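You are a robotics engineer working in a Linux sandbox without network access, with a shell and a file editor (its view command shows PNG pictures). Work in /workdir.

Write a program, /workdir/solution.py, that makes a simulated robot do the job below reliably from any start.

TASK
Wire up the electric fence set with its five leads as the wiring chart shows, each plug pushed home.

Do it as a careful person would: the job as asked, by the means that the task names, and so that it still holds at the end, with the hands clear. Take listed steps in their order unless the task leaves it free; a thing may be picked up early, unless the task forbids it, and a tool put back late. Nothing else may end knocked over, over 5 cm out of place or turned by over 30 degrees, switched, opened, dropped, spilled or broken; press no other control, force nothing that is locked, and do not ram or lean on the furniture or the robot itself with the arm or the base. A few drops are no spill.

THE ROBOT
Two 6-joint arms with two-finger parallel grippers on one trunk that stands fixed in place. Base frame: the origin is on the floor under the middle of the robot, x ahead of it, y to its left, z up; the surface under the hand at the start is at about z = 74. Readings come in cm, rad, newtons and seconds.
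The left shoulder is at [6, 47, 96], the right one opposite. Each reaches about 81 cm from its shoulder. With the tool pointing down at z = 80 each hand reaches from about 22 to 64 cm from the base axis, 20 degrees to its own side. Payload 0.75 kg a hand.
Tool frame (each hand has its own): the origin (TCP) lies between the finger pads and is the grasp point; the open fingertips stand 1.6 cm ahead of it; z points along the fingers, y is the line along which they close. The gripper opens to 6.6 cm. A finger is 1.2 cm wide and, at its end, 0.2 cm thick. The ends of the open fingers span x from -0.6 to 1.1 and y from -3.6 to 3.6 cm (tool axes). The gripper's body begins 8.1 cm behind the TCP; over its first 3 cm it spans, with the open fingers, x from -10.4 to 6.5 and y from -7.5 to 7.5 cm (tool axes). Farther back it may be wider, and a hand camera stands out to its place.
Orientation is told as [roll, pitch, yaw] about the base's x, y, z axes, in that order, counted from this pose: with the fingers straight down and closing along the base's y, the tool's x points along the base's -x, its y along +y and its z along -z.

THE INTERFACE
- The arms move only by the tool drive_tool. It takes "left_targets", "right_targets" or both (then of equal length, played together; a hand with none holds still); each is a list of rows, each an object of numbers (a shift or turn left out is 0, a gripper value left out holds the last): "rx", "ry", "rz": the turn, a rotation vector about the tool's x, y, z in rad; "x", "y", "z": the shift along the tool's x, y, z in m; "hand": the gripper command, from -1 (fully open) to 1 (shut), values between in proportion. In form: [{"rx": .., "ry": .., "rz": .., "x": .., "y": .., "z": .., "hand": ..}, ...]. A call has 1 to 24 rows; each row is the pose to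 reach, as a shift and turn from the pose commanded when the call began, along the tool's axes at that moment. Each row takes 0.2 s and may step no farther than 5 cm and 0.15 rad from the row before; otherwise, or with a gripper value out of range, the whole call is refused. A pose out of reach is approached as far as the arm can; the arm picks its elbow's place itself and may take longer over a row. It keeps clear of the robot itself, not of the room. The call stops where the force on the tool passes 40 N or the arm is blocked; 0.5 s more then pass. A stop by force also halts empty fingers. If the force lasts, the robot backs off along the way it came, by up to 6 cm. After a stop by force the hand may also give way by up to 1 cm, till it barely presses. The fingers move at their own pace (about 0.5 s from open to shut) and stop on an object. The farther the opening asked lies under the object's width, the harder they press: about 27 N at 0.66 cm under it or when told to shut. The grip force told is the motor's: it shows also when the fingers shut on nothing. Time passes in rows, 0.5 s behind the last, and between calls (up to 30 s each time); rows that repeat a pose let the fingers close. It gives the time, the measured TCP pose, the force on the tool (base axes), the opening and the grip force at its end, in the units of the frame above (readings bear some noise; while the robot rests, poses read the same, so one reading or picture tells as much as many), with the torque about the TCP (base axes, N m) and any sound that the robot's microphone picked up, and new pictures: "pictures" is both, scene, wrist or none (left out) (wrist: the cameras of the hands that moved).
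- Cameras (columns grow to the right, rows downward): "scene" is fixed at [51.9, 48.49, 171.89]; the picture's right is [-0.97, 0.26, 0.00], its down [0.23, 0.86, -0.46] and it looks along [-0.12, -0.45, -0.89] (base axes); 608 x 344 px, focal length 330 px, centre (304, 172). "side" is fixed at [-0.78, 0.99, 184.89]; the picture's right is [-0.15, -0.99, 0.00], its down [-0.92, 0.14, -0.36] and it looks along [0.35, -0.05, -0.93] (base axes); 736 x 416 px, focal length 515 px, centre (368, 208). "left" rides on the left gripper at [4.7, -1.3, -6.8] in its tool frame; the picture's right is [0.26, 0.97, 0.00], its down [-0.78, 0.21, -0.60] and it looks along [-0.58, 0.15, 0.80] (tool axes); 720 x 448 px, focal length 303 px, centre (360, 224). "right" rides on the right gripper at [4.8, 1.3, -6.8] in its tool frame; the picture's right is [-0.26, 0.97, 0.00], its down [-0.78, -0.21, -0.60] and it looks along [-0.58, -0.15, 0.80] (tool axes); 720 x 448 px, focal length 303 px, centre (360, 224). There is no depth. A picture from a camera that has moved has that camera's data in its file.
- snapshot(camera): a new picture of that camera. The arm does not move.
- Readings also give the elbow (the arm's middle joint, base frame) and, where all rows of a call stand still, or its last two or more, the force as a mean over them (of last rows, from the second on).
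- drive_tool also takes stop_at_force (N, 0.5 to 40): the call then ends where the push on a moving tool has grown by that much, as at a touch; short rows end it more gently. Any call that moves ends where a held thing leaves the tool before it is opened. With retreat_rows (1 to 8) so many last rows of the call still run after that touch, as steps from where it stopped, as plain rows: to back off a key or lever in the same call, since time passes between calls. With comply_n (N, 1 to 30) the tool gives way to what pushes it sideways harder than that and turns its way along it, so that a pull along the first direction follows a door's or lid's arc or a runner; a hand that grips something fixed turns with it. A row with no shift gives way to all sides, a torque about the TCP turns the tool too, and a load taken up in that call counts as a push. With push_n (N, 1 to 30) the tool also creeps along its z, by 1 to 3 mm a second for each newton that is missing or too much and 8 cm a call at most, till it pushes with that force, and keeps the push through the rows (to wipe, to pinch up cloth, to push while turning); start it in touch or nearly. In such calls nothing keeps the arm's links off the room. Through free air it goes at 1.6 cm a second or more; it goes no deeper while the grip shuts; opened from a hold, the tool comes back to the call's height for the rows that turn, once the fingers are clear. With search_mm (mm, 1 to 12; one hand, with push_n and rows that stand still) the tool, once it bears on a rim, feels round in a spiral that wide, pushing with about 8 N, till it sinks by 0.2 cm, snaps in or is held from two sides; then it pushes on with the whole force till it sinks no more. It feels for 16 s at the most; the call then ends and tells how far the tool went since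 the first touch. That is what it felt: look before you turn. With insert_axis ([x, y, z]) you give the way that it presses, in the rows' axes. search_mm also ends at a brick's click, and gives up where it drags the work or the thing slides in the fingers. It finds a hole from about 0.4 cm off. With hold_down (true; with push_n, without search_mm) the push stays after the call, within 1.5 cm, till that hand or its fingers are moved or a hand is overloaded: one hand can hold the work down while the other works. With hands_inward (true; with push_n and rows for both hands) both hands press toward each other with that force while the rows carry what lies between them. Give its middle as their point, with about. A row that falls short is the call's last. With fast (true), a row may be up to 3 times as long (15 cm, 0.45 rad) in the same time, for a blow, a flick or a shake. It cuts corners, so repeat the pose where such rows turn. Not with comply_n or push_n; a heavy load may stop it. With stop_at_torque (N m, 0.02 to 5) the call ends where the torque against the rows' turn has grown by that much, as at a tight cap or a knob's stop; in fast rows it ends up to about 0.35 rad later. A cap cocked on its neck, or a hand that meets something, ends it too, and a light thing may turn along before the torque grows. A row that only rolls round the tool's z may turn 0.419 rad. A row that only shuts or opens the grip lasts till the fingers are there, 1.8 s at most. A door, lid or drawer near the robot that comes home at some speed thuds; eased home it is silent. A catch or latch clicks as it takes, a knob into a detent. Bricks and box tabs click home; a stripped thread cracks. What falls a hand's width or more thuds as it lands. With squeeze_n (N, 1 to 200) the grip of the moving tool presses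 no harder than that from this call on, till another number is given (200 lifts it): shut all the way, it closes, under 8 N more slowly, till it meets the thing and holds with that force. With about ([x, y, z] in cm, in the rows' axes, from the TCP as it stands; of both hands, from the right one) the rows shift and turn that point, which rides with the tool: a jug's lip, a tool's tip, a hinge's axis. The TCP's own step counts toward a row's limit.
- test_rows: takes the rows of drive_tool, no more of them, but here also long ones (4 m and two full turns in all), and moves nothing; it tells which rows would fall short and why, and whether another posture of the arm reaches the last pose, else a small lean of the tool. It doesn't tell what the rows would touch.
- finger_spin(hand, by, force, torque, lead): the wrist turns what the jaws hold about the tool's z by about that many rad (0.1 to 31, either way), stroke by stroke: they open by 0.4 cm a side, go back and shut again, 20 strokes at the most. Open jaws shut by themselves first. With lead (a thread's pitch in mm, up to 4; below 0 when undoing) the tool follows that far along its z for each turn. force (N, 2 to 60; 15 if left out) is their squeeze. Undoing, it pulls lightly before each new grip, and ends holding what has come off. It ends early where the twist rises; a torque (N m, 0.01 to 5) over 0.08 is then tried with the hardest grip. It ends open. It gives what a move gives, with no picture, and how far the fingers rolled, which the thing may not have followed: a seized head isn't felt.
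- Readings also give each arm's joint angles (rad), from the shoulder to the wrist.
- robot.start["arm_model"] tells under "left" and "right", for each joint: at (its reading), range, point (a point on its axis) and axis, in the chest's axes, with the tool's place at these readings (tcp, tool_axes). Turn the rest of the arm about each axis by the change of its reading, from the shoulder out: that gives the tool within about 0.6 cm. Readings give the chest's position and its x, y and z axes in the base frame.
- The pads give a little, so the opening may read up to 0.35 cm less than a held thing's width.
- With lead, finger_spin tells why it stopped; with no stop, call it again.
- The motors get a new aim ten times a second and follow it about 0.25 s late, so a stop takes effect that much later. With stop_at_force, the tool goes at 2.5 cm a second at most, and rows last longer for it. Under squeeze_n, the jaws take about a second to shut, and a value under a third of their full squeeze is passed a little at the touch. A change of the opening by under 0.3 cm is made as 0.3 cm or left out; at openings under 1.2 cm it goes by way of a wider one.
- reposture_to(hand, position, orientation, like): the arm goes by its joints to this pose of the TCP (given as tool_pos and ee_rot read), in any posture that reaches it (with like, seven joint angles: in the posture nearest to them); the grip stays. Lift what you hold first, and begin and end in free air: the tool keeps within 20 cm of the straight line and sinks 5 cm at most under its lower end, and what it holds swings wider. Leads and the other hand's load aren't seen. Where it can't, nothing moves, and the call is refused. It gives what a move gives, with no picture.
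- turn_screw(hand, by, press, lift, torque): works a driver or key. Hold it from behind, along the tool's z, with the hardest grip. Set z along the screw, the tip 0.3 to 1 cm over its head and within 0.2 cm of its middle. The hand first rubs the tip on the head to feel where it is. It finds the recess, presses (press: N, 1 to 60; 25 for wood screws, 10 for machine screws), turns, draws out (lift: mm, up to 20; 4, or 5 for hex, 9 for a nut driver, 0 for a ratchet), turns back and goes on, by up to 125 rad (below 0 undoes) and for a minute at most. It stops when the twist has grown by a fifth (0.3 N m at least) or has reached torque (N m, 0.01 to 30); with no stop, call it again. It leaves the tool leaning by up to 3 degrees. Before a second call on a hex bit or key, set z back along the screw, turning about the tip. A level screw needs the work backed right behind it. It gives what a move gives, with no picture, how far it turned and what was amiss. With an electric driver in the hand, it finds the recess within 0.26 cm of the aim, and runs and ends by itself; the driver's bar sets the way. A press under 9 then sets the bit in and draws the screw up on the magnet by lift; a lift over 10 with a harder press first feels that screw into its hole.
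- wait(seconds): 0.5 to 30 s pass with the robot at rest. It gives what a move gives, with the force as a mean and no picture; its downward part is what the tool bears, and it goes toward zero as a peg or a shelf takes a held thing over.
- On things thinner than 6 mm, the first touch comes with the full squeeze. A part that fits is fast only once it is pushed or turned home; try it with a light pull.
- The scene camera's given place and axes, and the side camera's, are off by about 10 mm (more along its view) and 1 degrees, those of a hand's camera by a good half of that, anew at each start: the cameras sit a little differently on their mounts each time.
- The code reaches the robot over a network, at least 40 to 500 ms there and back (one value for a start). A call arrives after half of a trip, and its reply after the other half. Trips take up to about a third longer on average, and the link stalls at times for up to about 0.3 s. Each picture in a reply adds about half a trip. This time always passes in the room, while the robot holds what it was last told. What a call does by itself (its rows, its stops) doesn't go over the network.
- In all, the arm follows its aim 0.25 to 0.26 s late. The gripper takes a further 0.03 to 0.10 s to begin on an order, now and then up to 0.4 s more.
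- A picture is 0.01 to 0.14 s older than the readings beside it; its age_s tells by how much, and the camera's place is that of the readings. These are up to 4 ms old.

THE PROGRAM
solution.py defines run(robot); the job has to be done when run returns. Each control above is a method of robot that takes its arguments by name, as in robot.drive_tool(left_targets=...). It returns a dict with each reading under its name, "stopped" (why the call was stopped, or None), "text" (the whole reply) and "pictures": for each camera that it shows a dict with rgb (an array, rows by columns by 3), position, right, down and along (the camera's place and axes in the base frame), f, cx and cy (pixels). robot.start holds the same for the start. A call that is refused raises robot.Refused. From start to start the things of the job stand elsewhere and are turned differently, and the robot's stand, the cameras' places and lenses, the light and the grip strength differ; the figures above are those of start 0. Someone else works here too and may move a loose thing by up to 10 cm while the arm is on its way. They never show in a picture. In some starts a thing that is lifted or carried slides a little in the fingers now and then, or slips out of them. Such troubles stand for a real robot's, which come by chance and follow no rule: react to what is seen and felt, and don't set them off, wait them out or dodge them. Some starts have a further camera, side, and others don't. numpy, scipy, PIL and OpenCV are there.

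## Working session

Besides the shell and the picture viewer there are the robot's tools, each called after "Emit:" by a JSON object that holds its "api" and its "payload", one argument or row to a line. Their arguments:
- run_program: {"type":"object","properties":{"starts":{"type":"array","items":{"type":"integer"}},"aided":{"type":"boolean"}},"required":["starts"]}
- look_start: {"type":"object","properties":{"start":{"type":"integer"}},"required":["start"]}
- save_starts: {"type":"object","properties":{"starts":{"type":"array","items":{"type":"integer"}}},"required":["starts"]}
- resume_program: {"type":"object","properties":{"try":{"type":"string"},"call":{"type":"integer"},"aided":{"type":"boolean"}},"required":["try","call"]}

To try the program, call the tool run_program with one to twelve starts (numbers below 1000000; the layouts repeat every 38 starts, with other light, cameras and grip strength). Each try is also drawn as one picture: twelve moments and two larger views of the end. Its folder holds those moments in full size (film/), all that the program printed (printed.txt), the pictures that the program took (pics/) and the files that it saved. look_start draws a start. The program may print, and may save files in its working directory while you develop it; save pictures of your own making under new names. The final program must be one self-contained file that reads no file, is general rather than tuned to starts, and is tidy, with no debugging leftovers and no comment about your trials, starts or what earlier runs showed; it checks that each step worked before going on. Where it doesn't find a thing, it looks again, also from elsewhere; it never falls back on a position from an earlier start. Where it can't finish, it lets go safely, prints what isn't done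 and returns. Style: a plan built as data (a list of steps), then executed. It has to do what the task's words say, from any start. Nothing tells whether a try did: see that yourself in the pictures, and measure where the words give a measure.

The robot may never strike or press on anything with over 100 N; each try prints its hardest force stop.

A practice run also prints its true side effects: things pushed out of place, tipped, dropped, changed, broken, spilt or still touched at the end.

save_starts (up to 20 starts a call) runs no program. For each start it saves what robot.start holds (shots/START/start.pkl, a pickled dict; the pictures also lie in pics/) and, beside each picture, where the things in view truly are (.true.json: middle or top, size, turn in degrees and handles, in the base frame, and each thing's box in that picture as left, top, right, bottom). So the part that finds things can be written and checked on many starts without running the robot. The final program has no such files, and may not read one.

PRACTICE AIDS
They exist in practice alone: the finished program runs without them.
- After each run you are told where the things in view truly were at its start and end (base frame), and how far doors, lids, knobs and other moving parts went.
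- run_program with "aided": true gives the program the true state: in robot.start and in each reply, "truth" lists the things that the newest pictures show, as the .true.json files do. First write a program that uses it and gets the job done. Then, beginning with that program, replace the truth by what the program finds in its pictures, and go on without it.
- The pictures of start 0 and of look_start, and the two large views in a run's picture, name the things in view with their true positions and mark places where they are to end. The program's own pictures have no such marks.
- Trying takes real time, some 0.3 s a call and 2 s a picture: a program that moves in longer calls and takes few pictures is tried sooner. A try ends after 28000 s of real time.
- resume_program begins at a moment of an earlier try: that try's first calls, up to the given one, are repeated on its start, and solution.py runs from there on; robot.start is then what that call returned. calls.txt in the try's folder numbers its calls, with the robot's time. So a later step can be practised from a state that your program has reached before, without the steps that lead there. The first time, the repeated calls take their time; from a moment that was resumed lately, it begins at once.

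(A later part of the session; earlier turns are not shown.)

View /workdir/dev/t.png

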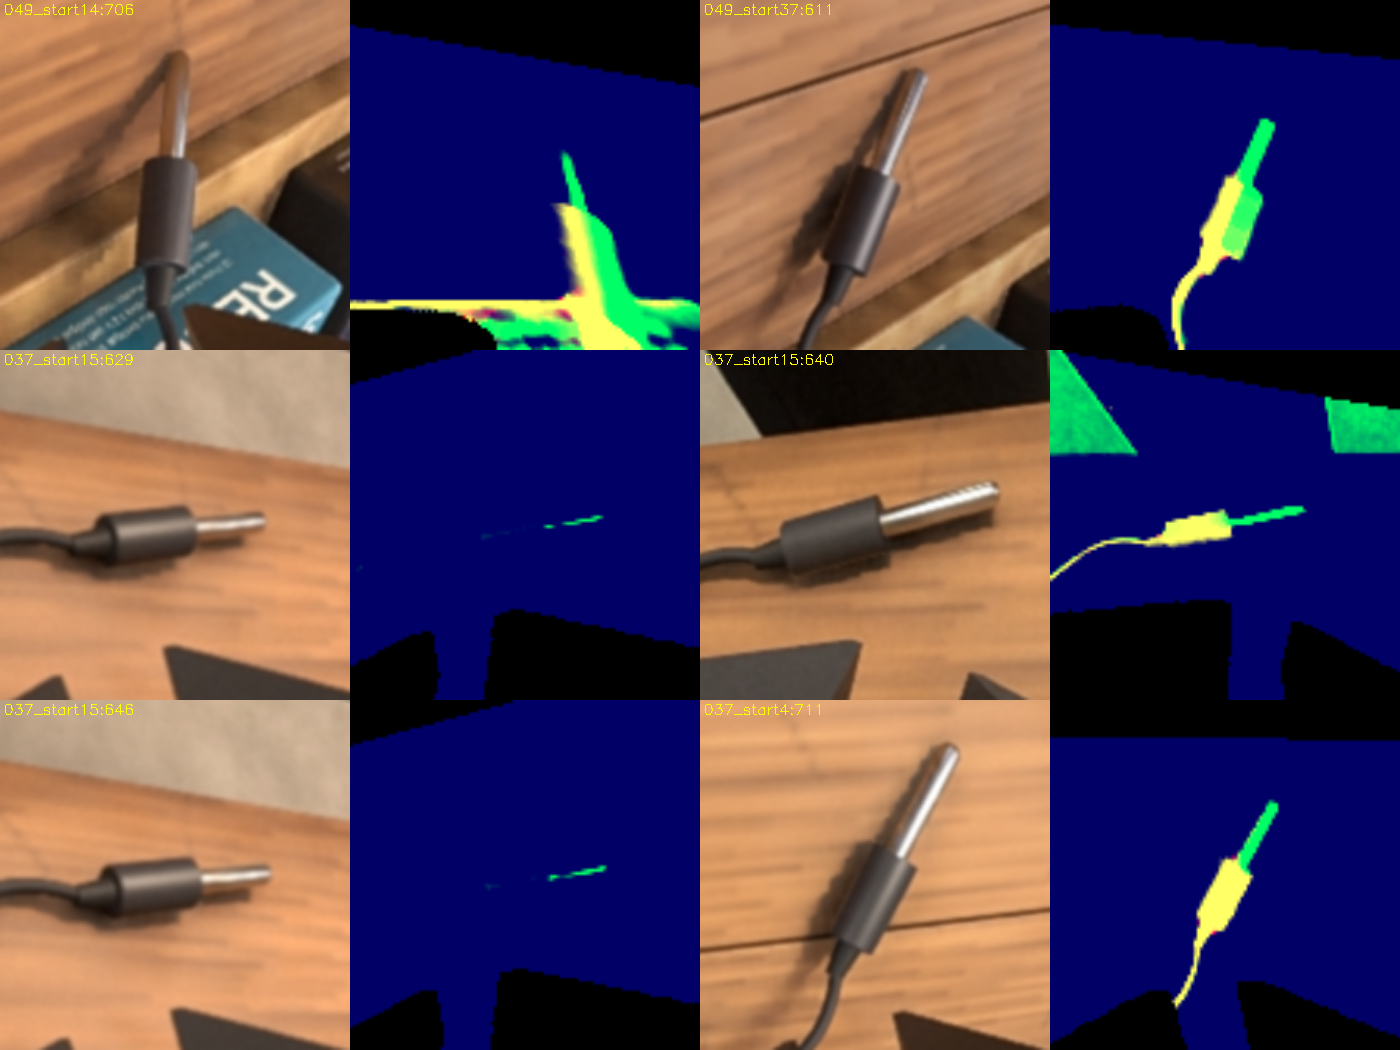

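```bash
cd /workdir; wc -l src/*.py; cat src/p1.py src/p2.py
```

```text
  143 src/p1.py
  547 src/p2.py
  200 src/p3.py
  205 src/p4.py
  582 src/p5.py
   24 src/x_cal.py
   17 src/x_exp.py
   13 src/x_k.py
   15 src/x_push.py
   27 src/x_sing.py
    9 src/x_survey.py
    6 src/x_two.py
 1788 total
"""Wire up the electric fence set: five leads, ten plugs, each pushed home.

Lengths are in cm and angles in rad unless a name says otherwise. Everything is found with the
hand cameras. A plug is picked with the gripper leaning back over its cord, stood upright, lined
up with the socket in the picture, lowered into the hole and pushed until it snaps.
"""
import collections
import itertools
from dataclasses import dataclass, replace

import cv2
import numpy as np
from scipy.optimize import least_squares
from scipy.spatial.transform import Rotation

# ------------------------------------------------------------------------------------- geometry

X_AXIS, Z_AXIS = np.eye(3)[[0, 2]]
FINGERS_DOWN = np.diag([-1.0, 1.0, -1.0])


def norm(v):
    return np.linalg.norm(v, axis=-1)


def unit(v):
    return v / norm(v)[..., None]


def dot(a, b):
    return (a * b).sum(-1, keepdims=True)


def rotation(vector):
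    return Rotation.from_rotvec(vector).as_matrix()


def rotation_vector(matrix):
    return Rotation.from_matrix(matrix).as_rotvec()


def grid(*spans):
    """All combinations of the given values, one a row."""
    return np.array(list(itertools.product(*spans)), float)


def about(axis, angle):
    """Rotation matrices about the coordinate axis 0, 1 or 2, for any array of angles."""
    i, j = (axis + 1) % 3, (axis + 2) % 3
    matrix = np.zeros(np.shape(angle) + (3, 3))
    matrix[..., axis, axis] = 1
    matrix[..., i, i] = matrix[..., j, j] = np.cos(angle)
    matrix[..., j, i] = np.sin(angle)
    matrix[..., i, j] = -np.sin(angle)
    return matrix


def turn_onto(a, b):
    """The shortest rotation that takes the direction a to the direction b."""
    axis = np.cross(a, b)
    return rotation(axis / (norm(axis) + 1e-12) * np.arctan2(norm(axis), a @ b))


def heading(angle):
    return np.stack([np.cos(angle), np.sin(angle), np.zeros_like(angle)], -1)


def facing(yaw_degrees, pitch_degrees):
    return about(2, np.radians(yaw_degrees)) @ about(1, np.radians(pitch_degrees)) @ FINGERS_DOWN


# ----------------------------------------------------------------------------------- kinematics

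UPPER_ARM, ELBOW_BEND, FOREARM, HAND = np.hypot(30, 6), np.arctan2(6, 30), 30.0, 20.0
SHOULDER = {"left": np.array([6.0, 47, 96]), "right": np.array([6.0, -47, 96])}
JOINT_SIGN = {"left": np.array([-1, 1, 1, -1, 1, -1]), "right": np.ones(6)}
# The wrist is kept bent to one side, since the arm cannot be steered through a straight wrist.
JOINT_LOW = np.array([-3.054, -1.815, 0.035, -3.054, 0.14, -3.054])
JOINT_HIGH = np.array([3.054, 1.222, 3.107, 3.054, 2.199, 3.054])
JOINT_PLAY = np.array([3, 18.5, 8, 3, 4, 0.5]) * 1e-3  # how far friction holds a joint back
JOINT_STIFFNESS = np.array([146, 205, 300, 40, 85, 14])  # N m for each rad that it is held back


def forward(side, joints):
    """The tool's place and axes, and the elbow's place, for any array of postures."""
    q = np.moveaxis(joints * JOINT_SIGN[side], -1, 0)
    waist = about(2, q[0])
    elbow = SHOULDER[side] + UPPER_ARM * (waist @ about(1, q[1] + ELBOW_BEND))[..., 2]
    forearm = waist @ about(1, q[1] + q[2])
    axes = forearm @ about(2, q[3]) @ about(1, q[4]) @ about(2, q[5])
    return elbow + FOREARM * forearm[..., 2] + HAND * axes[..., 2], axes, elbow


def inverse(side, place, axes):
    """The postures for any array of tool poses; NaN where one is too far."""
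    wrist = place - HAND * axes[..., 2] - SHOULDER[side]
    span = norm(wrist)
    span = np.where((span > 12) & (span < UPPER_ARM + FOREARM - 0.05), span, np.nan)
    slope = np.arctan2(norm(wrist[..., :2]), wrist[..., 2])
    waist = np.arctan2(wrist[..., 1], wrist[..., 0])
    upper = slope - np.arccos((UPPER_ARM**2 + span**2 - FOREARM**2) / (2 * UPPER_ARM * span))
    lower = slope + np.arccos((FOREARM**2 + span**2 - UPPER_ARM**2) / (2 * FOREARM * span))
    rest = np.swapaxes(about(2, waist) @ about(1, lower), -1, -2) @ axes
    joints = [waist, upper - ELBOW_BEND, lower - upper + ELBOW_BEND,
              np.arctan2(rest[..., 1, 2], rest[..., 0, 2]),
              np.arccos(np.clip(rest[..., 2, 2], -1, 1)),
              np.arctan2(rest[..., 2, 1], -rest[..., 2, 0])]
    return np.stack(np.broadcast_arrays(*joints), -1) * JOINT_SIGN[side]


def strides(side, postures):
    """How far the tool shifts and turns from each posture to the next."""
    places, axes, _ = forward(side, np.array(postures))
    turns = rotation_vector(axes[1:] @ np.swapaxes(axes[:-1], 1, 2))
    return norm(np.diff(places, axis=0)), norm(turns)


def wrist_turn(one, other):
    """How far the wrist's joints turn between postures; very far for an impossible one."""
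    return np.nan_to_num(abs(one - other)[..., 3:].sum(-1), nan=1e4)


def jacobian(side, joints, point=np.zeros(3)):
    """How a point of the tool shifts, and how the tool turns, with each joint."""
    place, axes, _ = forward(side, joints + 1e-5 * np.eye(7, 6))
    spot = place + axes @ point
    return np.hstack([spot[:6] - spot[6], rotation_vector(axes[:6] @ axes[6].T)]).T / 1e-5


def swing(side, start, end, count=24):
    """Postures from start to end: the tool point goes straight, the wrist joints turn evenly."""
    share = np.linspace(0, 1, count + 1)[:, None]
    first, last = forward(side, np.array([start, end]))[0]
    wanted, joints = first + share * (last - first), start + share * (end - start)
    for _ in range(8):
        place = forward(side, joints[:, None] + 1e-4 * np.eye(4, 6) * [[1], [1], [1], [0]])[0]
        slope = (place[:, :3] - place[:, 3:]) / 1e-4
        normal = slope @ np.swapaxes(slope, 1, 2) + 4 * np.eye(3)
        step = np.linalg.solve(normal, slope @ (wanted - place[:, 3])[..., None])[..., 0]
        joints[:, :3] += np.clip(step, -0.25, 0.25)
    return joints


# ------------------------------------------------------------------- pictures and outline fitting


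@dataclass
class Calibration:
    """The joints' true angles less their readings, and the camera's pose in the tool's frame."""
    offsets: np.ndarray
    camera: np.ndarray
    camera_axes: np.ndarray

    def corrected(self, by):
        """With six more offsets, and the camera turned round the fingertips by three angles."""
        turn, tips = rotation(by[6:]), np.array([FINGER_MIDDLE, 0, FINGER_END])
        return Calibration(self.offsets + by[:6], tips + turn @ (self.camera - tips),
                           turn @ self.camera_axes)


class View:
    """One picture of a hand camera. faint is the gradient at which an edge counts half."""

    def __init__(self, picture, arm, faint):
        self.arm, self.readings, self.opening = arm, arm.readings, arm.opening
        self.focal = picture["f"]
        self.centre = np.array([picture["cx"], picture["cy"]]) - 0.5
        self.image = cv2.GaussianBlur(picture["rgb"].astype(np.float32), (0, 0), 0.7)
        self.size = np.array(self.image.shape[1::-1])
        self.faint, self.edge_maps = faint, {}
        self.locate(arm.calibration)

    def locate(self, calibration):
        """Places the picture in the base frame."""
        joints = self.readings + calibration.offsets
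        self.tool_place, self.tool_axes, _ = forward(self.arm.side, joints)
        self.place = self.tool_place + self.tool_axes @ calibration.camera
        self.axes = self.tool_axes @ calibration.camera_axes
        return self

    def project(self, points):
        local = (points - self.place) @ self.axes
        return local[..., :2] / np.maximum(local[..., 2:], 0.5) * self.focal + self.centre

    def inside(self, pixels):
        return ((pixels >= 1) & (pixels <= self.size - 2)).all(-1)

    @staticmethod
    def sample(image, pixels):
        flat = pixels.reshape(-1, pixels.shape[-2], 2).astype(np.float32)
        values = cv2.remap(image, flat[..., 0], flat[..., 1], cv2.INTER_LINEAR,
                           borderMode=cv2.BORDER_REPLICATE)
        return values.reshape(pixels.shape[:-1] + image.shape[2:])

    def plan_view(self, height, low, high, step):
        """The picture as a map of a level plane: colours, their places, and which are in view."""
        x, y = np.meshgrid(np.arange(low[0], high[0], step), np.arange(low[1], high[1], step),
                           indexing="ij")
        places = np.dstack([x, y, np.full(x.shape, height)])
        pixels = self.project(places)
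        free = self.sample(self.past_fingers(), pixels) > 0
        return self.sample(self.image, pixels), places, self.inside(pixels) & free

    def past_fingers(self):
        """A mask of the pixels that the fingers leave free."""
        mask = np.ones(self.image.shape[:2], np.uint8)
        for side in (-1, 1):
            corners = finger_corners(self.opening, side, (0, 5.5))
            pixels = self.project(self.tool_place + corners @ self.tool_axes.T)
            cv2.fillConvexPoly(mask, cv2.convexHull(pixels.astype(np.int32)), 0)
        return cv2.erode(mask, np.ones((5, 5)))

    def outline(self, points, tangents):
        """Pixels and normals of outline points."""
        pixels = self.project(points)
        along = unit(self.project(points + 0.01 * tangents) - pixels + 1e-9)
        return pixels, np.stack([along[..., 1], -along[..., 0]], -1)

    def support(self, outline, blur=0.7):
        """For each outline point, how well an edge of its direction shows there (-1 to 1)."""
        if blur not in self.edge_maps:
            gx, gy = (cv2.Sobel(self.image, -1, *order) / 8 for order in ((1, 0), (0, 1)))
            xx, xy, yy = (gx * gx).sum(2), (gx * gy).sum(2), (gy * gy).sum(2)
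            doubled = np.dstack([xx - yy, 2 * xy]) / (xx + yy + self.faint**2)[..., None]
            self.edge_maps[blur] = cv2.GaussianBlur(doubled, (0, 0), blur)
        pixels, normals = self.outline(*outline)
        found, nx, ny = self.sample(self.edge_maps[blur], pixels), normals[..., 0], normals[..., 1]
        agreement = found[..., 0] * (nx * nx - ny * ny) + found[..., 1] * 2 * nx * ny
        return agreement * self.inside(pixels)

    def nearest_edges(self, pixels, normals, reach):
        """Offset and strength of the best edge across each outline point."""
        offsets = np.arange(-reach - 1, reach + 1.01, 0.25)
        profile = self.sample(self.image, pixels[:, None] + offsets[:, None] * normals[:, None])
        strength, offsets = norm(profile[:, 4:] - profile[:, :-4]), offsets[2:-2]
        middle = strength[:, 1:-1]
        peak = (middle >= strength[:, 2:]) & (middle > strength[:, :-2])
        merit = np.sqrt(middle) * peak * np.exp(-0.5 * (offsets[1:-1] / reach) ** 2)
        rows, best = np.arange(len(pixels)), np.clip(merit.argmax(1) + 1, 2, len(offsets) - 3)
        before, top, after = (strength[rows, best + k] for k in (-2, 0, 2))
        fine = np.clip(0.5 * (before - after) / np.minimum(before - 2 * top + after, -1e-3), -1, 1)
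        return offsets[best] + 0.5 * fine, top * (merit.max(1) > 0) * self.inside(pixels)


def search_outline(views, model, spread, count=500, seed=0):
    """Coarse search for the parameters at which model(parameters, view) lies on edges."""
    random, spread = np.random.default_rng(seed), np.array(spread)
    trials = random.normal(0, 1, (3 * count, len(spread))) * spread
    trials[0] = 0
    for blur in (3, 2, 2, 1.5, 1, 1, 0.7):
        merit = np.mean([view.support(model(trials, view), blur).mean(-1) for view in views], 0)
        merit -= 0.004 * ((trials / spread) ** 2).sum(1)
        best = trials[np.argsort(-merit)[:count // 20]]
        one, other = best[random.integers(len(best), size=(2, count))]
        trials = (best.repeat(20, 0) + 0.5 * (one - other) * random.random((count, 1))
                  + random.normal(0, 0.02, one.shape) * spread)
        trials[0] = best[0]
    return trials[0]


def fit_outline(views, model, start, spread, reaches=(4, 3, 2, 2, 1.5, 1.5)):
    """Robust fit of a model's outline to the edges near it. Gives parameters and their support."""
    values, prior = np.array(start, float), 1 / np.array(spread) ** 2
    for reach in reaches:
        offsets, strengths, slopes = [], [], []
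        for view in views:
            points, tangents = model(values + 1e-4 * np.eye(len(values) + 1, len(values)), view)
            pixels, normals = view.outline(points[-1], tangents[-1])
            offset, strength = view.nearest_edges(pixels, normals, reach)
            offsets.append(offset)
            strengths.append(strength / (1.25 * view.faint))
            slopes.append(((view.project(points[:-1]) - pixels) * normals).sum(-1).T / 1e-4)
        offset, strength, slope = map(np.concatenate, (offsets, strengths, slopes))
        step = np.zeros(len(values))
        for power in (1, 1, 2, 2, 2, 2):
            miss = (offset - slope @ step) / (reach / 4)
            weight = strength**2 / (strength**2 + 1) / (1 + miss**2) ** power / 0.4**2
            step = np.linalg.solve(slope.T @ (weight[:, None] * slope) + np.diag(prior),
                                   slope.T @ (weight * offset) - prior * values)
        values = values + step
    return values, np.mean([view.support(model(values[None], view)).mean() for view in views])


# ------------------------------------------------------------------------------ camera and fingers

FINGER_END, FINGER_MIDDLE, FINGER_HALF_WIDTH = 1.6, 0.25, 0.48  # tool z and x of a fingertip


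def finger_corners(opening, side, depths):
    """The corners of one finger's cross-sections at some depths behind its tip (tool axes)."""
    depth, outer, edge = grid(depths, (0, 1), (1, -1)).T
    out = opening / 2 - 0.02 + np.where(outer, 0.26 + 0.44 * depth, 0.05 * depth)
    return np.column_stack([FINGER_MIDDLE + edge * (FINGER_HALF_WIDTH + 0.21 * depth), side * out,
                            FINGER_END - depth])


def finger_outline(shift, view):
    """The outline of both fingertips for a camera that sits off by shift (tool axes)."""
    camera = (view.place - view.tool_place) @ view.tool_axes
    edges = []
    for side in (-1, 1):
        corners = finger_corners(view.opening, side, (0, 3))
        inner_face_shows = side * camera[1] < 0 or view.opening > 5
        pairs = ((2, 6), (0, 1), (1, 5)) if inner_face_shows else ((2, 6),)
        edges += [(corners[i], corners[j] - corners[i]) for i, j in pairs]
    share = np.linspace(0.08, 0.92, 14)[:, None]
    points = np.vstack([start + share * run for start, run in edges])
    tangents = np.vstack([np.tile(run, (len(share), 1)) for _, run in edges]) @ view.tool_axes.T
    points = view.tool_place + (points - shift[:, None]) @ view.tool_axes.T
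    return points, np.broadcast_to(tangents, points.shape)


def find_camera_mount(views):
    """Where the camera truly sits, from the fingertips at several openings, and the support."""
< truncated lines 329-392 >
...found = 3.5, {}
    for a, b in itertools.permutations(spots, 2):
        if a[1] - b[1] < 8 or abs(a[0] - b[0]) > 0.2 * (a[1] - b[1]):
            continue
        for i, j in itertools.combinations(range(len(ROW)), 2):
            stretch = np.log(norm(a - b) / (ROW[j] - ROW[i]))
            if abs(stretch) > 0.2:
                continue
            miss = norm((a + np.outer((ROW - ROW[i]) / (ROW[j] - ROW[i]), b - a))[:, None] - spots)
            total = (np.exp(-0.5 * (miss / 0.6) ** 2) * vote).max(1).sum() - 20 * stretch**2
            if total > best:
                best = total
                found = {k: view.project(spots[row.argmin()])
                         for k, row in enumerate(miss) if row.min() < 1.1}
    return found


def fit_board(sightings):
    """The board's place and each arm's calibration, from views and the sockets seen in them."""
    arms = list(dict.fromkeys(view.arm for view, _ in sightings))
    errors = np.radians([1, 0.6, 0.8, 2.5, 1.5, 2.5, 0.5, 0.5, 0.5])  # of joints and camera
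    spread = np.r_[50, 50, 0.02, np.tile(errors, len(arms))]

    def solution(values):
        return values[:3] + NOMINAL_BOARD, {arm: arm.calibration.corrected(by) for arm, by
                                            in zip(arms, values[3:].reshape(-1, 9))}

    def misses(values):
        board, calibrations = solution(values)
        row = socket_row(board)
        pixels = [view.locate(calibrations[view.arm]).project(row[list(seen)]) - list(seen.values())
                  for view, seen in sightings]
        return np.r_[values / spread, np.concatenate(pixels).ravel() / 1.2]

    rough = least_squares(misses, np.zeros(len(spread))).x
    fit = least_squares(misses, rough, loss="soft_l1")
    log("   fit: median miss %.2f px, max %.1f" % (np.median(abs(fit.fun[len(spread):])) * 1.2, abs(fit.fun[len(spread):]).max() * 1.2), np.degrees(fit.x[3:]))  #D
    return solution(fit.x)


def ring_outline(centre):
    """The rim of a socket's ring and of its dark hole."""
    angles = np.r_[np.arange(48) / 48, np.arange(24) / 24] * 2 * np.pi
    radius, height = np.repeat([[RING_RADIUS, 0], [HOLE_RADIUS, 0.035]], [48, 24], 0).T[..., None]
    points = centre[..., None, :] + height * Z_AXIS + radius * heading(angles)
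    return points, np.broadcast_to(heading(angles + np.pi / 2), points.shape)


def find_ring(view, centre, spread):
    """A socket's centre near the given one, and the merit of the find."""
    def model(shift, _):
        return ring_outline(centre + shift)

    def fitted(start):
        shift, support = fit_outline([view], model, start, spread)
        hole, ring = (colour_around(view, centre + shift, radius).mean() for radius in (0.15, 0.75))
        log("     ring candidate", centre + shift, "support %.2f dark %.2f" % (support, 1 - hole / (ring + 10)))  #D
        return centre + shift, support * np.clip(2 - 2 * hole / (ring + 10), 0, 1)

    reach = 5 * np.array(spread[:2])
    dots, _ = find_dark_dots(view, centre[2], centre[:2] - reach - 1, centre[:2] + reach + 1)
    starts = [shift for shift in dots - centre if (abs(shift[:2]) < reach).all()][:2]
    starts.append(search_outline([view], model, spread))
    return max(map(fitted, starts), key=lambda result: result[1])


# ------------------------------------------------------------------------------------ the plugs

PIN_LENGTH, PIN_RADIUS, BODY_LENGTH, BODY_RADIUS, BOOT_LENGTH = 2.99, 0.309, 2.585, 0.685, 1.0
DIPS = (0, -0.3, 0.45, 0.9)  # the slants at which a loose plug is looked for
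# hue and its tolerance in degrees, and the least saturation
HUES = {"yellow": (56, 20, 0.22), "blue": (220, 22, 0.3), "red": (1, 14, 0.45),
        "green": (120, 45, 0.25)}


@dataclass
class Plug:
    """front is where the pin leaves the body; axis points to the pin's tip."""
    front: np.ndarray
    axis: np.ndarray
    merit: float = 0.0
    seen_from: np.ndarray = None

    def at(self, distance):
        return self.front + distance * self.axis

    @property
    def middle(self):
        return self.at(-BODY_LENGTH / 2)

    @property
    def rear(self):
        return self.at(-BODY_LENGTH - BOOT_LENGTH)

    @property
    def tip(self):
        return self.at(PIN_LENGTH)

    @property
    def dip(self):
        return np.arcsin(-self.axis[2])

    @property
    def plane(self):
        """The normal of the plane through the axis and the camera that saw it."""
        return unit(np.cross(self.middle - self.seen_from, self.axis))

    @property
    def floor(self):
        """The height of its lowest point."""
        return self.middle[2] - BODY_RADIUS - rise_at(self.dip)

    def raised(self, by):
        """The same sighting, slid along the line of sight to another height."""
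        sight = self.middle - self.seen_from
        return replace(self, front=self.front + sight * by / sight[2])

    def dipped(self, dip):
        """The same plug, turned about its middle to another slant."""
        axis = np.cos(dip) * unit(self.axis * [1, 1, 0]) - np.sin(dip) * Z_AXIS
        return replace(self, front=self.middle + axis * BODY_LENGTH / 2, axis=axis)

    def settled(self):
        """The same sighting, resting on its ground if it seems to be near it or under it."""
        gap = self.floor - ground_under(self.middle)
        return self.raised(-gap) if gap < 0.4 else self


def ground_under(point):
    """The height of what a loose plug at a point lies on: the table, or the top of a box."""
    return SOCKET_TOP if point[2] > SOCKET_TOP - 0.5 else TABLE


def plug_outline(front, axis, camera):
    """The outline of pin, body and boot as seen from camera, for any array of poses."""
    front, axis = front[..., None, :], axis[..., None, :]
    ahead = dot(camera - front, axis)
    toward = camera - front - ahead * axis
    distance, toward = norm(toward)[..., None], unit(toward)
    across = np.cross(axis, toward)
    boot = np.linspace(0.2, 0.85, 5)
    along = np.r_[np.linspace(0.15, PIN_LENGTH - 0.42, 16),
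                  np.linspace(-0.15, 0.15 - BODY_LENGTH, 16),
                  -BODY_LENGTH - boot * BOOT_LENGTH][:, None]
    radius = np.r_[[PIN_RADIUS] * 16, [BODY_RADIUS] * 16, 0.4 - 0.13 * boot][:, None]
    lean = np.minimum(radius / distance, 1)
    middle = front + along * axis + radius * lean * toward
    parts = [(middle + side * radius * np.sqrt(1 - lean**2) * across, axis + 0 * along)
             for side in (-1, 1)]
    angles = np.linspace(-1, 1, 10)[:, None]
    cos, sin = np.cos(angles), np.sin(angles)
    for at, faces_camera in ((0, ahead > 0), (-BODY_LENGTH, ahead < -BODY_LENGTH)):
        rim = np.where(faces_camera, -toward, toward)
        parts.append((front + at * axis + BODY_RADIUS * (cos * rim + sin * across),
                      cos * across - sin * rim))
    ball = front + (PIN_LENGTH - PIN_RADIUS) * axis
    onward = np.cross(across, unit(camera - ball))
    parts.append((ball + PIN_RADIUS * (sin * across - cos * onward), cos * across + sin * onward))
    return tuple(np.concatenate(part, -2) for part in zip(*parts))


def fit_plug(view, plug, across, spread, seeds=0, above=0.0):
    """A plug's pose near the given one, with its support as merit.

    spread: shift along the axis, across it (the given way) and the third way; tilt both ways.
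    above: the height under which the plug is hidden.
    """
    shown = plug_outline(plug.front, plug.axis, view.place)[0][:, 2] > above
    third = unit(np.cross(plug.axis, across))
    frame = np.array([plug.axis, np.cross(third, plug.axis), third])

    def pose(values):
        return plug.front + values[..., :3] @ frame, unit(plug.axis + values[..., 3:] @ frame[1:])

    def model(values, _):
        return [part[..., shown, :] for part in plug_outline(*pose(values), view.place)]

    starts = [np.zeros(5)] + [search_outline([view], model, spread, seed=k) for k in range(seeds)]
    values, support = max((fit_outline([view], model, start, spread) for start in starts),
                          key=lambda result: result[1])
    return Plug(*pose(values), support, view.place)


def seating_gap(view, hole):
    """How high a plug stands over the ring of its socket, and the support of that reading."""
    points, tangents = plug_outline(hole, -Z_AXIS, view.place)
    shown = points[:, 2] > hole[2] - 0.01
    rim, rim_tangents = (part[:48] for part in ring_outline(hole))
    toward = unit((view.place - hole) * [1, 1, 0])
    free = (rim - hole) @ toward > -0.5
    lifted = np.r_[np.ones(shown.sum()), np.zeros(free.sum())][:, None] * Z_AXIS
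    points = np.vstack([points[shown], rim[free]])
    tangents = np.vstack([tangents[shown], rim_tangents[free]])

    def fitted(gap):
        def model(values, _):
            moved = points + values[..., None, :3] + (gap + values[..., None, 3:]) * lifted
            return moved, np.broadcast_to(tangents, moved.shape)

        spread = (0.15, 0.15, 0.15, 0.25)
        values, support = fit_outline([view], model, search_outline([view], model, spread), spread)
        log("     gap candidate", values[:3], "%.2f support %.2f" % (gap + values[3], support))  #D
        return gap + values[3], support

    return max(map(fitted, np.arange(0, PIN_LENGTH - 0.5, 0.6)), key=lambda result: result[1])


def likeness(colours, seen, colour):
    """How much each pixel looks like a plug's colour, like its grey pin and like its black boot."""
    hue, saturation, value = np.moveaxis(cv2.cvtColor(colours / 255, cv2.COLOR_RGB2HSV), -1, 0)
    wood = seen & (hue > 12) & (hue < 48) & (saturation > 0.15)
    tint, light = (np.median(part[wood]) if wood.any() else 0.5 for part in (saturation, value))
    grey = np.clip((0.8 - saturation / tint) / 0.25, 0, 1)
    black = grey * np.clip((0.7 - value / light) / 0.12, 0, 1)
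    if colour == "black":
        return black, grey, black
    middle, tolerance, least = HUES[colour]
    off = abs((hue - middle + 180) % 360 - 180) / tolerance
    body = np.clip((1 - off) / 0.35, 0, 1) * np.clip((saturation - least) / 0.1 + 0.5, 0, 1)
    return body, grey, black


class PlugFinder:
    """A picture as a map of where plugs of one colour lie on a level floor, within a rectangle."""
    STEP = 0.125

    def __init__(self, view, colour, low, high, floor):
        self.view, self.height = view, floor + BODY_RADIUS
        colours, self.places, seen = view.plan_view(self.height, low - 5, high + 5, self.STEP)
        body, self.grey, self.black = np.float32(likeness(colours, seen, colour)) * seen
        gaps = cv2.getStructuringElement(cv2.MORPH_ELLIPSE, (7, 7))
        self.body, self.seen = cv2.morphologyEx(body, cv2.MORPH_CLOSE, gaps), np.float32(seen)
        self.within = ((self.places[..., :2] >= low) & (self.places[..., :2] <= high)).all(-1)

    def blobs(self):
        """The middles of patches of the colour that are about as large as a plug's body."""
        near, far = (cv2.GaussianBlur(self.body, (0, 0), cm / self.STEP) for cm in (0.45, 1.2))
        blob = near - far
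        peaks = (blob == cv2.dilate(blob, np.ones((17, 17)))) & (blob > 0.25) & self.within
        return self.places[peaks][np.argsort(-blob[peaks])]

    def colour_merit(self, fronts, axes):
        """How well the colours suit plugs in these poses; 0 where they do not."""
        camera = self.view.place
        sides = unit(np.cross(fronts - camera, axes))

        def mean(image, alongs, acrosses=(0,)):
            along, across = grid(alongs, acrosses).T[..., None]
            rays = fronts[:, None] + along * axes[:, None] + across * sides[:, None] - camera
            spots = camera + rays * (self.height - camera[2]) / np.minimum(rays[..., 2:], -0.1)
            return View.sample(image, (spots - self.places[0, 0])[..., 1::-1] / self.STEP).mean(1)

        length, pin = np.linspace(-2.4, -0.25, 6), np.linspace(0.9, 2.7, 6)
        body = mean(self.body, length, (-0.45, 0, 0.45)) - mean(self.body, length, (-1.2, 1.2))
        metal = mean(self.grey, pin, (-0.15, 0.15)) - mean(self.grey, pin, (-0.9, 0.9))
        cord = mean(self.body, pin) + mean(self.body, (3.6, 4.0))
        boot = mean(self.black, (-3.0, -3.3)) - mean(self.black, (0.4, 0.7))
        ends = 0.4 * metal - 0.25 * cord + 0.3 * boot
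        in_view = mean(self.seen, np.linspace(-3, 2, 6), (-0.7, 0.7)) > 0.7
        return (body + ends) * (in_view & (body > 0.45) & (ends > 0.08))

    def fit(self, plug, spread, least=0.0):
        """The pose near a plug's that suits edges and colours best; edges may be a shadow's.

        least is the colour merit that is granted in any case.
        """
        across, fits = unit(np.cross(plug.middle - self.view.place, plug.axis)), []
        for seeds in (0, 1):
            fit = fit_plug(self.view, plug, across, spread, seeds)
            colours = max(least, self.colour_merit(fit.front[None], fit.axis[None])[0])
            log("     candidate", fit.middle, fit.axis, "dip %.2f colour %.2f support %.2f" % (plug.dip, colours, fit.merit))  #D
            fits.append(replace(fit, merit=fit.merit * colours * (fit.merit > 0.27)))
        return by_merit(fits)[0]

    def readings(self, blob, dip):
        """The best fits of a plug at one slant to a blob, pointing either way."""
        turn, slide, sway = grid(np.radians(range(0, 360, 6)), np.linspace(-0.9, 0.9, 7),
                                 (-0.15, 0, 0.15)).T[..., None]
        ray, axes = blob - self.view.place, np.cos(dip) * heading(turn[:, 0]) - np.sin(dip) * Z_AXIS
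        fronts = (blob + ray / ray[2] * rise_at(dip) + (slide + BODY_LENGTH / 2) * axes
                  + sway * unit(np.cross(ray, axes)))
        merits = self.colour_merit(fronts, axes)
        reversed_ones = np.cos(turn[:, 0] - turn[merits.argmax()]) < 0
        for k in {merits.argmax(), (merits * reversed_ones).argmax()}:
            if merits[k] > 0.75 * merits.max():
                spread = (0.4, 0.3, 0.3 + 1.2 * abs(dip), 0.12, 0.06 + 0.25 * abs(dip))
                plug = self.fit(Plug(fronts[k], axes[k]), spread)
                if plug.merit > 0 and abs(plug.dip - dip) < 0.4:
                    yield replace(plug, merit=plug.merit * (1 - 0.2 * abs(dip)))

    def find(self, dips, possible=lambda place: True):
        """The plugs in view at places where there may be one, the most certain first."""
        return distinct(plug for blob in itertools.islice(filter(possible, self.blobs()), 6)
                        for dip in dips for plug in self.readings(blob, dip))


def rise_at(dip):
    """How high the cord holds the middle of a slanting plug that rests on its pin or its boot."""
    return max(0, 4 * np.sin(dip) - 0.4, -2.8 * np.sin(dip) - 0.25)


def by_merit(plugs):
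    return sorted(plugs, key=lambda plug: -plug.merit)


def distinct(plugs):
    """The most certain of each group of sightings of one plug."""
    kept = []
    for plug in by_merit(plugs):
        if all(norm((plug.middle - other.middle)[:2]) > 4 for other in kept):
            kept.append(plug)
    return kept
```

```bash
cd /workdir; sed -n 183,252p src/p2.py; cat src/p3.py
```

```text
TABLE, SOCKET_TOP = 74.0, 80.22
RING_RADIUS, HOLE_RADIUS = 1.11, 0.366
# The sockets from the robot's left to its right: name, distance along the row, and the warmth
# (red less blue, over their sum) of the box that carries it.
SOCKETS = [
    ("PAINEL SOL", 0.0, 0.05),
    ("BATERIA 12 V", 10.5, 0.05),
    ("REGULADOR SOL", 21.3, -0.45),
    ("REGULADOR BAT", 26.5, -0.45),
    ("REGULADOR CARGA", 31.7, -0.45),
    ("ELETRIFICADOR 12 V", 40.8, 0.7),
    ("ELETRIFICADOR CERCA", 47.5, 0.7),
    ("ELETRIFICADOR TERRA", 53.2, 0.7),
    ("TESTE CERCA", 64.0, 0.12),
    ("TESTE TERRA", 70.0, 0.12),
]
SOCKET_NAMES, ROW, BOX_WARMTH = (np.array(column) for column in zip(*SOCKETS))
NOMINAL_BOARD = np.array([55.0, 27, 0])  # only for keeping clear of it till it has been seen


def socket_row(board):
    """The sockets' places for a board at (x, y of the first socket, turn)."""
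    return np.array([board[0], board[1], SOCKET_TOP]) + np.outer(ROW, heading(board[2] - np.pi / 2))


def find_dark_dots(view, height, low, high):
    """Places and merits of what looks like a socket's hole on a level plane, the best first."""
    colours, places, seen = view.plan_view(height, low, high, 0.1)
    grey = cv2.GaussianBlur((colours.min(2) + colours.mean(2)) / 2, (0, 0), 0.8)
    reach = norm(np.moveaxis(np.mgrid[-12:13, -12:13], 0, -1))
    ring = ((reach > 6.5) & (reach < 8.5)).astype(np.uint8)
    darkest, brightest = cv2.erode(grey, ring), cv2.dilate(grey, ring)
    merit = (darkest - grey - 0.5 * (brightest - darkest)) / (brightest + 30) * seen
    peaks = np.argwhere((merit == cv2.dilate(merit, np.ones((15, 15)))) & (merit > 0.06))
    peaks = tuple(peaks[np.argsort(-merit[tuple(peaks.T)])[:16]].T)
    return places[peaks], merit[peaks]


def colour_around(view, centres, radius):
    """The median colour on a level circle round each centre."""
    circle = radius * heading(np.linspace(0, 2 * np.pi, 16, endpoint=False))
    return np.median(view.sample(view.image, view.project(centres[..., None, :] + circle)), -2)


def identify_sockets(view):
    """Which socket shows at which pixel, from the row's spacing and the boxes' colours."""
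    spots, merit = find_dark_dots(view, SOCKET_TOP, (42, -62), (70, 45))
    if len(spots) < 4:
        return {}
    red, _, blue = colour_around(view, spots, 1.6).T
    off_colour = (red - blue) / (red + blue + 20) - BOX_WARMTH[:, None]
    vote = np.minimum(merit / 0.25, 1) * (0.2 + np.exp(-(off_colour / 0.3) ** 2))
    best, found = 3.5, {}
    for a, b in itertools.permutations(spots, 2):
        if a[1] - b[1] < 8 or abs(a[0] - b[0]) > 0.2 * (a[1] - b[1]):
            continue
        for i, j in itertools.combinations(range(len(ROW)), 2):
            stretch = np.log(norm(a - b) / (ROW[j] - ROW[i]))
            if abs(stretch) > 0.2:
                continue
            miss = norm((a + np.outer((ROW - ROW[i]) / (ROW[j] - ROW[i]), b - a))[:, None] - spots)
            total = (np.exp(-0.5 * (miss / 0.6) ** 2) * vote).max(1).sum() - 20 * stretch**2
            if total > best:
                best = total
                found = {k: view.project(spots[row.argmin()])
                         for k, row in enumerate(miss) if row.min() < 1.1}
    return found


def fit_board(sightings):
# ------------------------------------------------------------------------------------- one arm

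FULL_OPENING = 6.6
TOUCH = 9.5  # the upward force in N that tells a touch from the joints' friction


class Trouble(Exception):
    """A step did not work; the message says what was seen or felt."""


class Arm:
    """An arm with its camera. Poses are true ones: the readings, corrected by what was seen."""

    def __init__(self, robot, side):
        self.robot, self.side = robot, side
        self.snaps = 0  # how many snaps were heard during this arm's moves
        self.calibration = Calibration(np.zeros(6), None, None)
        self.read(robot.start)
        self.aim = self.joints  # the commanded posture
        picture = robot.start["pictures"][side]
        axes = Rotation.from_matrix([picture[way] for way in ("right", "down", "along")]).inv()
        self.calibration.camera = (np.array(picture["position"]) - self.place) @ self.axes
        self.calibration.camera_axes = self.axes.T @ axes.as_matrix()

    def read(self, reply):
        self.reply = reply
        self.opening = reply[self.side + "_gripper_width"]
        self.force = np.array(reply[self.side + "_wrist_force"], float)
        # The tool's pose is told more finely than the joints are.
        joints = np.delete(np.array(reply[self.side + "_joint angles"], float), 2)
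        place, axes, _ = forward(self.side, joints)
        turn = Rotation.from_euler("xyz", reply[self.side + "_ee_rot"]).as_matrix()
        self.readings = joints + self.joint_step(joints, reply[self.side + "_tool_pos"] - place,
                                                 rotation_vector(turn @ FINGERS_DOWN @ axes.T))
        self.joints = self.readings + self.calibration.offsets
        self.place, self.axes, _ = forward(self.side, self.joints)

    def adopt(self, calibration):
        self.aim = self.aim + calibration.offsets - self.calibration.offsets
        self.calibration = calibration
        self.read(self.reply)

    @property
    def holds_plug(self):
        return 1.0 < self.opening < 1.5 and self.reply[self.side + "_finger_force"] > 5

    def locate(self, point):
        """Where a point of the tool is."""
        return self.place + self.axes @ point

    def posture(self, place, axes):
        return inverse(self.side, np.asarray(place, float), axes)

    def leeway(self, joints):
        """How far the joints are from their nearest limit; negative for an impossible posture."""
        joints = joints - self.calibration.offsets
        return np.nan_to_num(np.minimum(joints - JOINT_LOW, JOINT_HIGH - joints).min(-1), nan=-1.0)

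    def joint_step(self, joints, shift, turn, point=np.zeros(3)):
        """The small change of posture that shifts a tool point and turns the tool as asked."""
        weight = np.array([50, 50, 50, 250, 250, 250])
        slope = weight[:, None] * jacobian(self.side, joints, point)
        return np.linalg.solve(slope.T @ slope + 400 * np.eye(6),
                               slope.T @ (weight * np.r_[shift, turn]))

    def send(self, postures, opening=None, picture=False, **options):
        """Commands postures, one a row. Tells whether all of them were carried out."""
        postures = [self.aim, *postures]
        shifts, turns = strides(self.side, postures)
        parts = 1 + np.maximum(shifts / 4.6, turns / 0.14).astype(int)
        postures = np.vstack([np.linspace(start, end, count + 1)[1:]
                              for start, end, count in zip(postures, postures[1:], parts)])
        for first in range(0, len(postures), 24):
            chunk = postures[first:first + 24]
            origin, frame, _ = forward(self.side, self.aim - self.calibration.offsets)
            places, axes, _ = forward(self.side, chunk - self.calibration.offsets)
            moves = np.hstack([(places - origin) @ frame / 100, rotation_vector(frame.T @ axes)])
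            rows = [dict(zip(("x", "y", "z", "rx", "ry", "rz"), move)) for move in moves.tolist()]
            if opening is not None:
                rows = [dict(row, hand=1 - 2 * opening / FULL_OPENING) for row in rows]
            wanted = "wrist" if picture and first + 24 >= len(postures) else "none"
            try:
                self.read(self.robot.drive_tool(**{self.side + "_targets": rows}, pictures=wanted,
                                                **options))
            except self.robot.Refused as refusal:
                raise Trouble(f"the {self.side} arm refused a move: {refusal}") from refusal
            self.snaps += "snap" in self.reply["text"].partition("heard:")[2]
            self.aim = chunk[-1]
            log_call(self, len(rows), options)  #D
            if self.reply["stopped"] or "out of reach" in self.reply["text"]:
                self.aim = self.joints
                return False
        return True

    def follow(self, path, pace=3.0, settle=0, **options):
        """Goes along a fine path of postures, leading each joint by its play.

        pace is the largest step of a row. What a joint lags beyond its play at the end is the
        arm's sag, and is left out of the next move.
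        """
        start, lead, rows = self.joints, self.aim - self.joints, []
        (shifts, turns), steps = strides(self.side, path), abs(np.diff(path, axis=0))
        size = np.max([shifts / pace, turns / 0.11, steps.max(1) / 0.16], 0)
        along = np.r_[0, np.cumsum(size + 1e-9)]
        marks = np.linspace(0, along[-1], int(along[-1]) + 2)
        knots = np.array([np.interp(marks, along, joint) for joint in np.transpose(path)]).T
        for before, knot in zip(knots, knots[1:]):
            lead = np.where(abs(knot - before) > 7e-4, np.sign(knot - before) * JOINT_PLAY, lead)
            rows.append(knot + lead)
        if not self.send(rows + rows[-1:] * settle, **options):
            return False
        moved = self.joints - start
        lag = np.where(abs(moved) > 0.004, np.sign(moved), self.aim - self.joints)
        lag = np.clip(lag, -JOINT_PLAY, JOINT_PLAY)
        self.aim = self.joints + np.where(steps.sum(0) > 0.03, lead, lag)
        return True

    def line(self, place, axes=None, start=None):
        """Postures along a straight, evenly turning way of the tool."""
        joints = self.joints if start is None else start
        origin, frame, _ = forward(self.side, joints)
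        turn = np.zeros(3) if axes is None else rotation_vector(axes @ frame.T)
        count = 2 + int(norm(place - origin) / 0.7 + norm(turn) / 0.04)
        path = [joints]
        for share in np.linspace(0, 1, count + 1)[1:]:
            here, now, _ = forward(self.side, path[-1])
            shift = origin + share * (place - origin) - here
            rest = rotation_vector(rotation(share * turn) @ frame @ now.T)
            path.append(path[-1] + self.joint_step(path[-1], shift, rest))

    def move(self, place, axes=None, within=np.inf, **options):
        """Goes straight to a pose, and makes up for it if it ends farther off than within."""
        for _ in range(3):
            if not self.follow(self.line(place, axes), **options):
                return False
            if norm(self.place - place) < within:
                break
        return True

    def nudge(self, point, shift, **options):
        """One small step of a tool point, with hardly any turn."""
        step = self.joint_step(self.joints, shift, np.zeros(3), point)
        return self.follow([self.joints, self.joints + step], **options)

    def grip(self, opening, rows=3, **options):
        """Sets the fingers; a stop by force halts them, so the order may have to be repeated."""
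        return any(self.send([self.aim] * rows, opening, **options) for _ in range(3))

    def lead_for(self, force, point=np.zeros(3)):
        """How far the command has to lead the joints for a point of the tool to give a force."""
        return force @ jacobian(self.side, self.joints, point)[:3] / 100 / JOINT_STIFFNESS

    def relax(self):
        """Takes the command back till the arm presses on nothing."""
        self.send([self.joints])
        for _ in range(2):
            if self.force[2] > 7:
                self.send([self.joints + self.lead_for((self.force[2] - 4) * Z_AXIS)] * 2)
                self.aim = self.joints

    def push_down(self, point, line, axes, enough):
        """Pushes a point of the tool down the plumb line through a place, till enough() says so.

        The tool is kept at the given axes. Where it sticks, the push grows and rocks a little.
        """
        newtons, trim, stuck = 0, np.zeros(6), False
        for step in range(40):
            here = self.locate(point)
            fix = self.joint_step(self.joints, (line - here) * [1, 1, 0],
                                  rotation_vector(axes @ self.axes.T), point)
            down = self.joint_step(self.joints, -Z_AXIS, np.zeros(3), point)
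            if not stuck:
                trim += 0.3 * fix
            elif newtons > 4:
                trim += 0.3 * self.lead_for(self.force * [1, 1, 0], point)
            goal = (self.joints + fix + trim + JOINT_PLAY * np.clip(down / 0.01, -1, 1)
                    + (0.1 if stuck else 0.25) * down + self.lead_for(-newtons * Z_AXIS, point))
            rock = self.lead_for(5 * heading(step * np.pi / 3), point)
            rows = np.outer((1, 1, 0, -1, -1, 0, 0) if newtons else (0, 0), rock) + goal
            done = self.send(rows)
            log("     push", newtons, "off", (self.locate(point) - line) * 10, "rot", np.degrees(rotation_vector(axes @ self.axes.T)))  #D
            if not done or enough() or newtons >= 30:
                break
            stuck = (here - self.locate(point))[2] < 0.08
            newtons += 2 * stuck

    def feel_down(self):
        """Feels round for a hole under what the hand holds."""
        self.send([self.aim] * 3, push_n=9, search_mm=3, insert_axis=(-self.axes[2]).tolist())
        self.aim = self.joints
        self.relax()

    def view(self, faint=5.0):
        """What the hand camera sees now."""
        if self.side not in self.reply.get("pictures", {}):
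            self.send([self.aim], picture=True)
        return View(self.reply["pictures"][self.side], self, faint)
```

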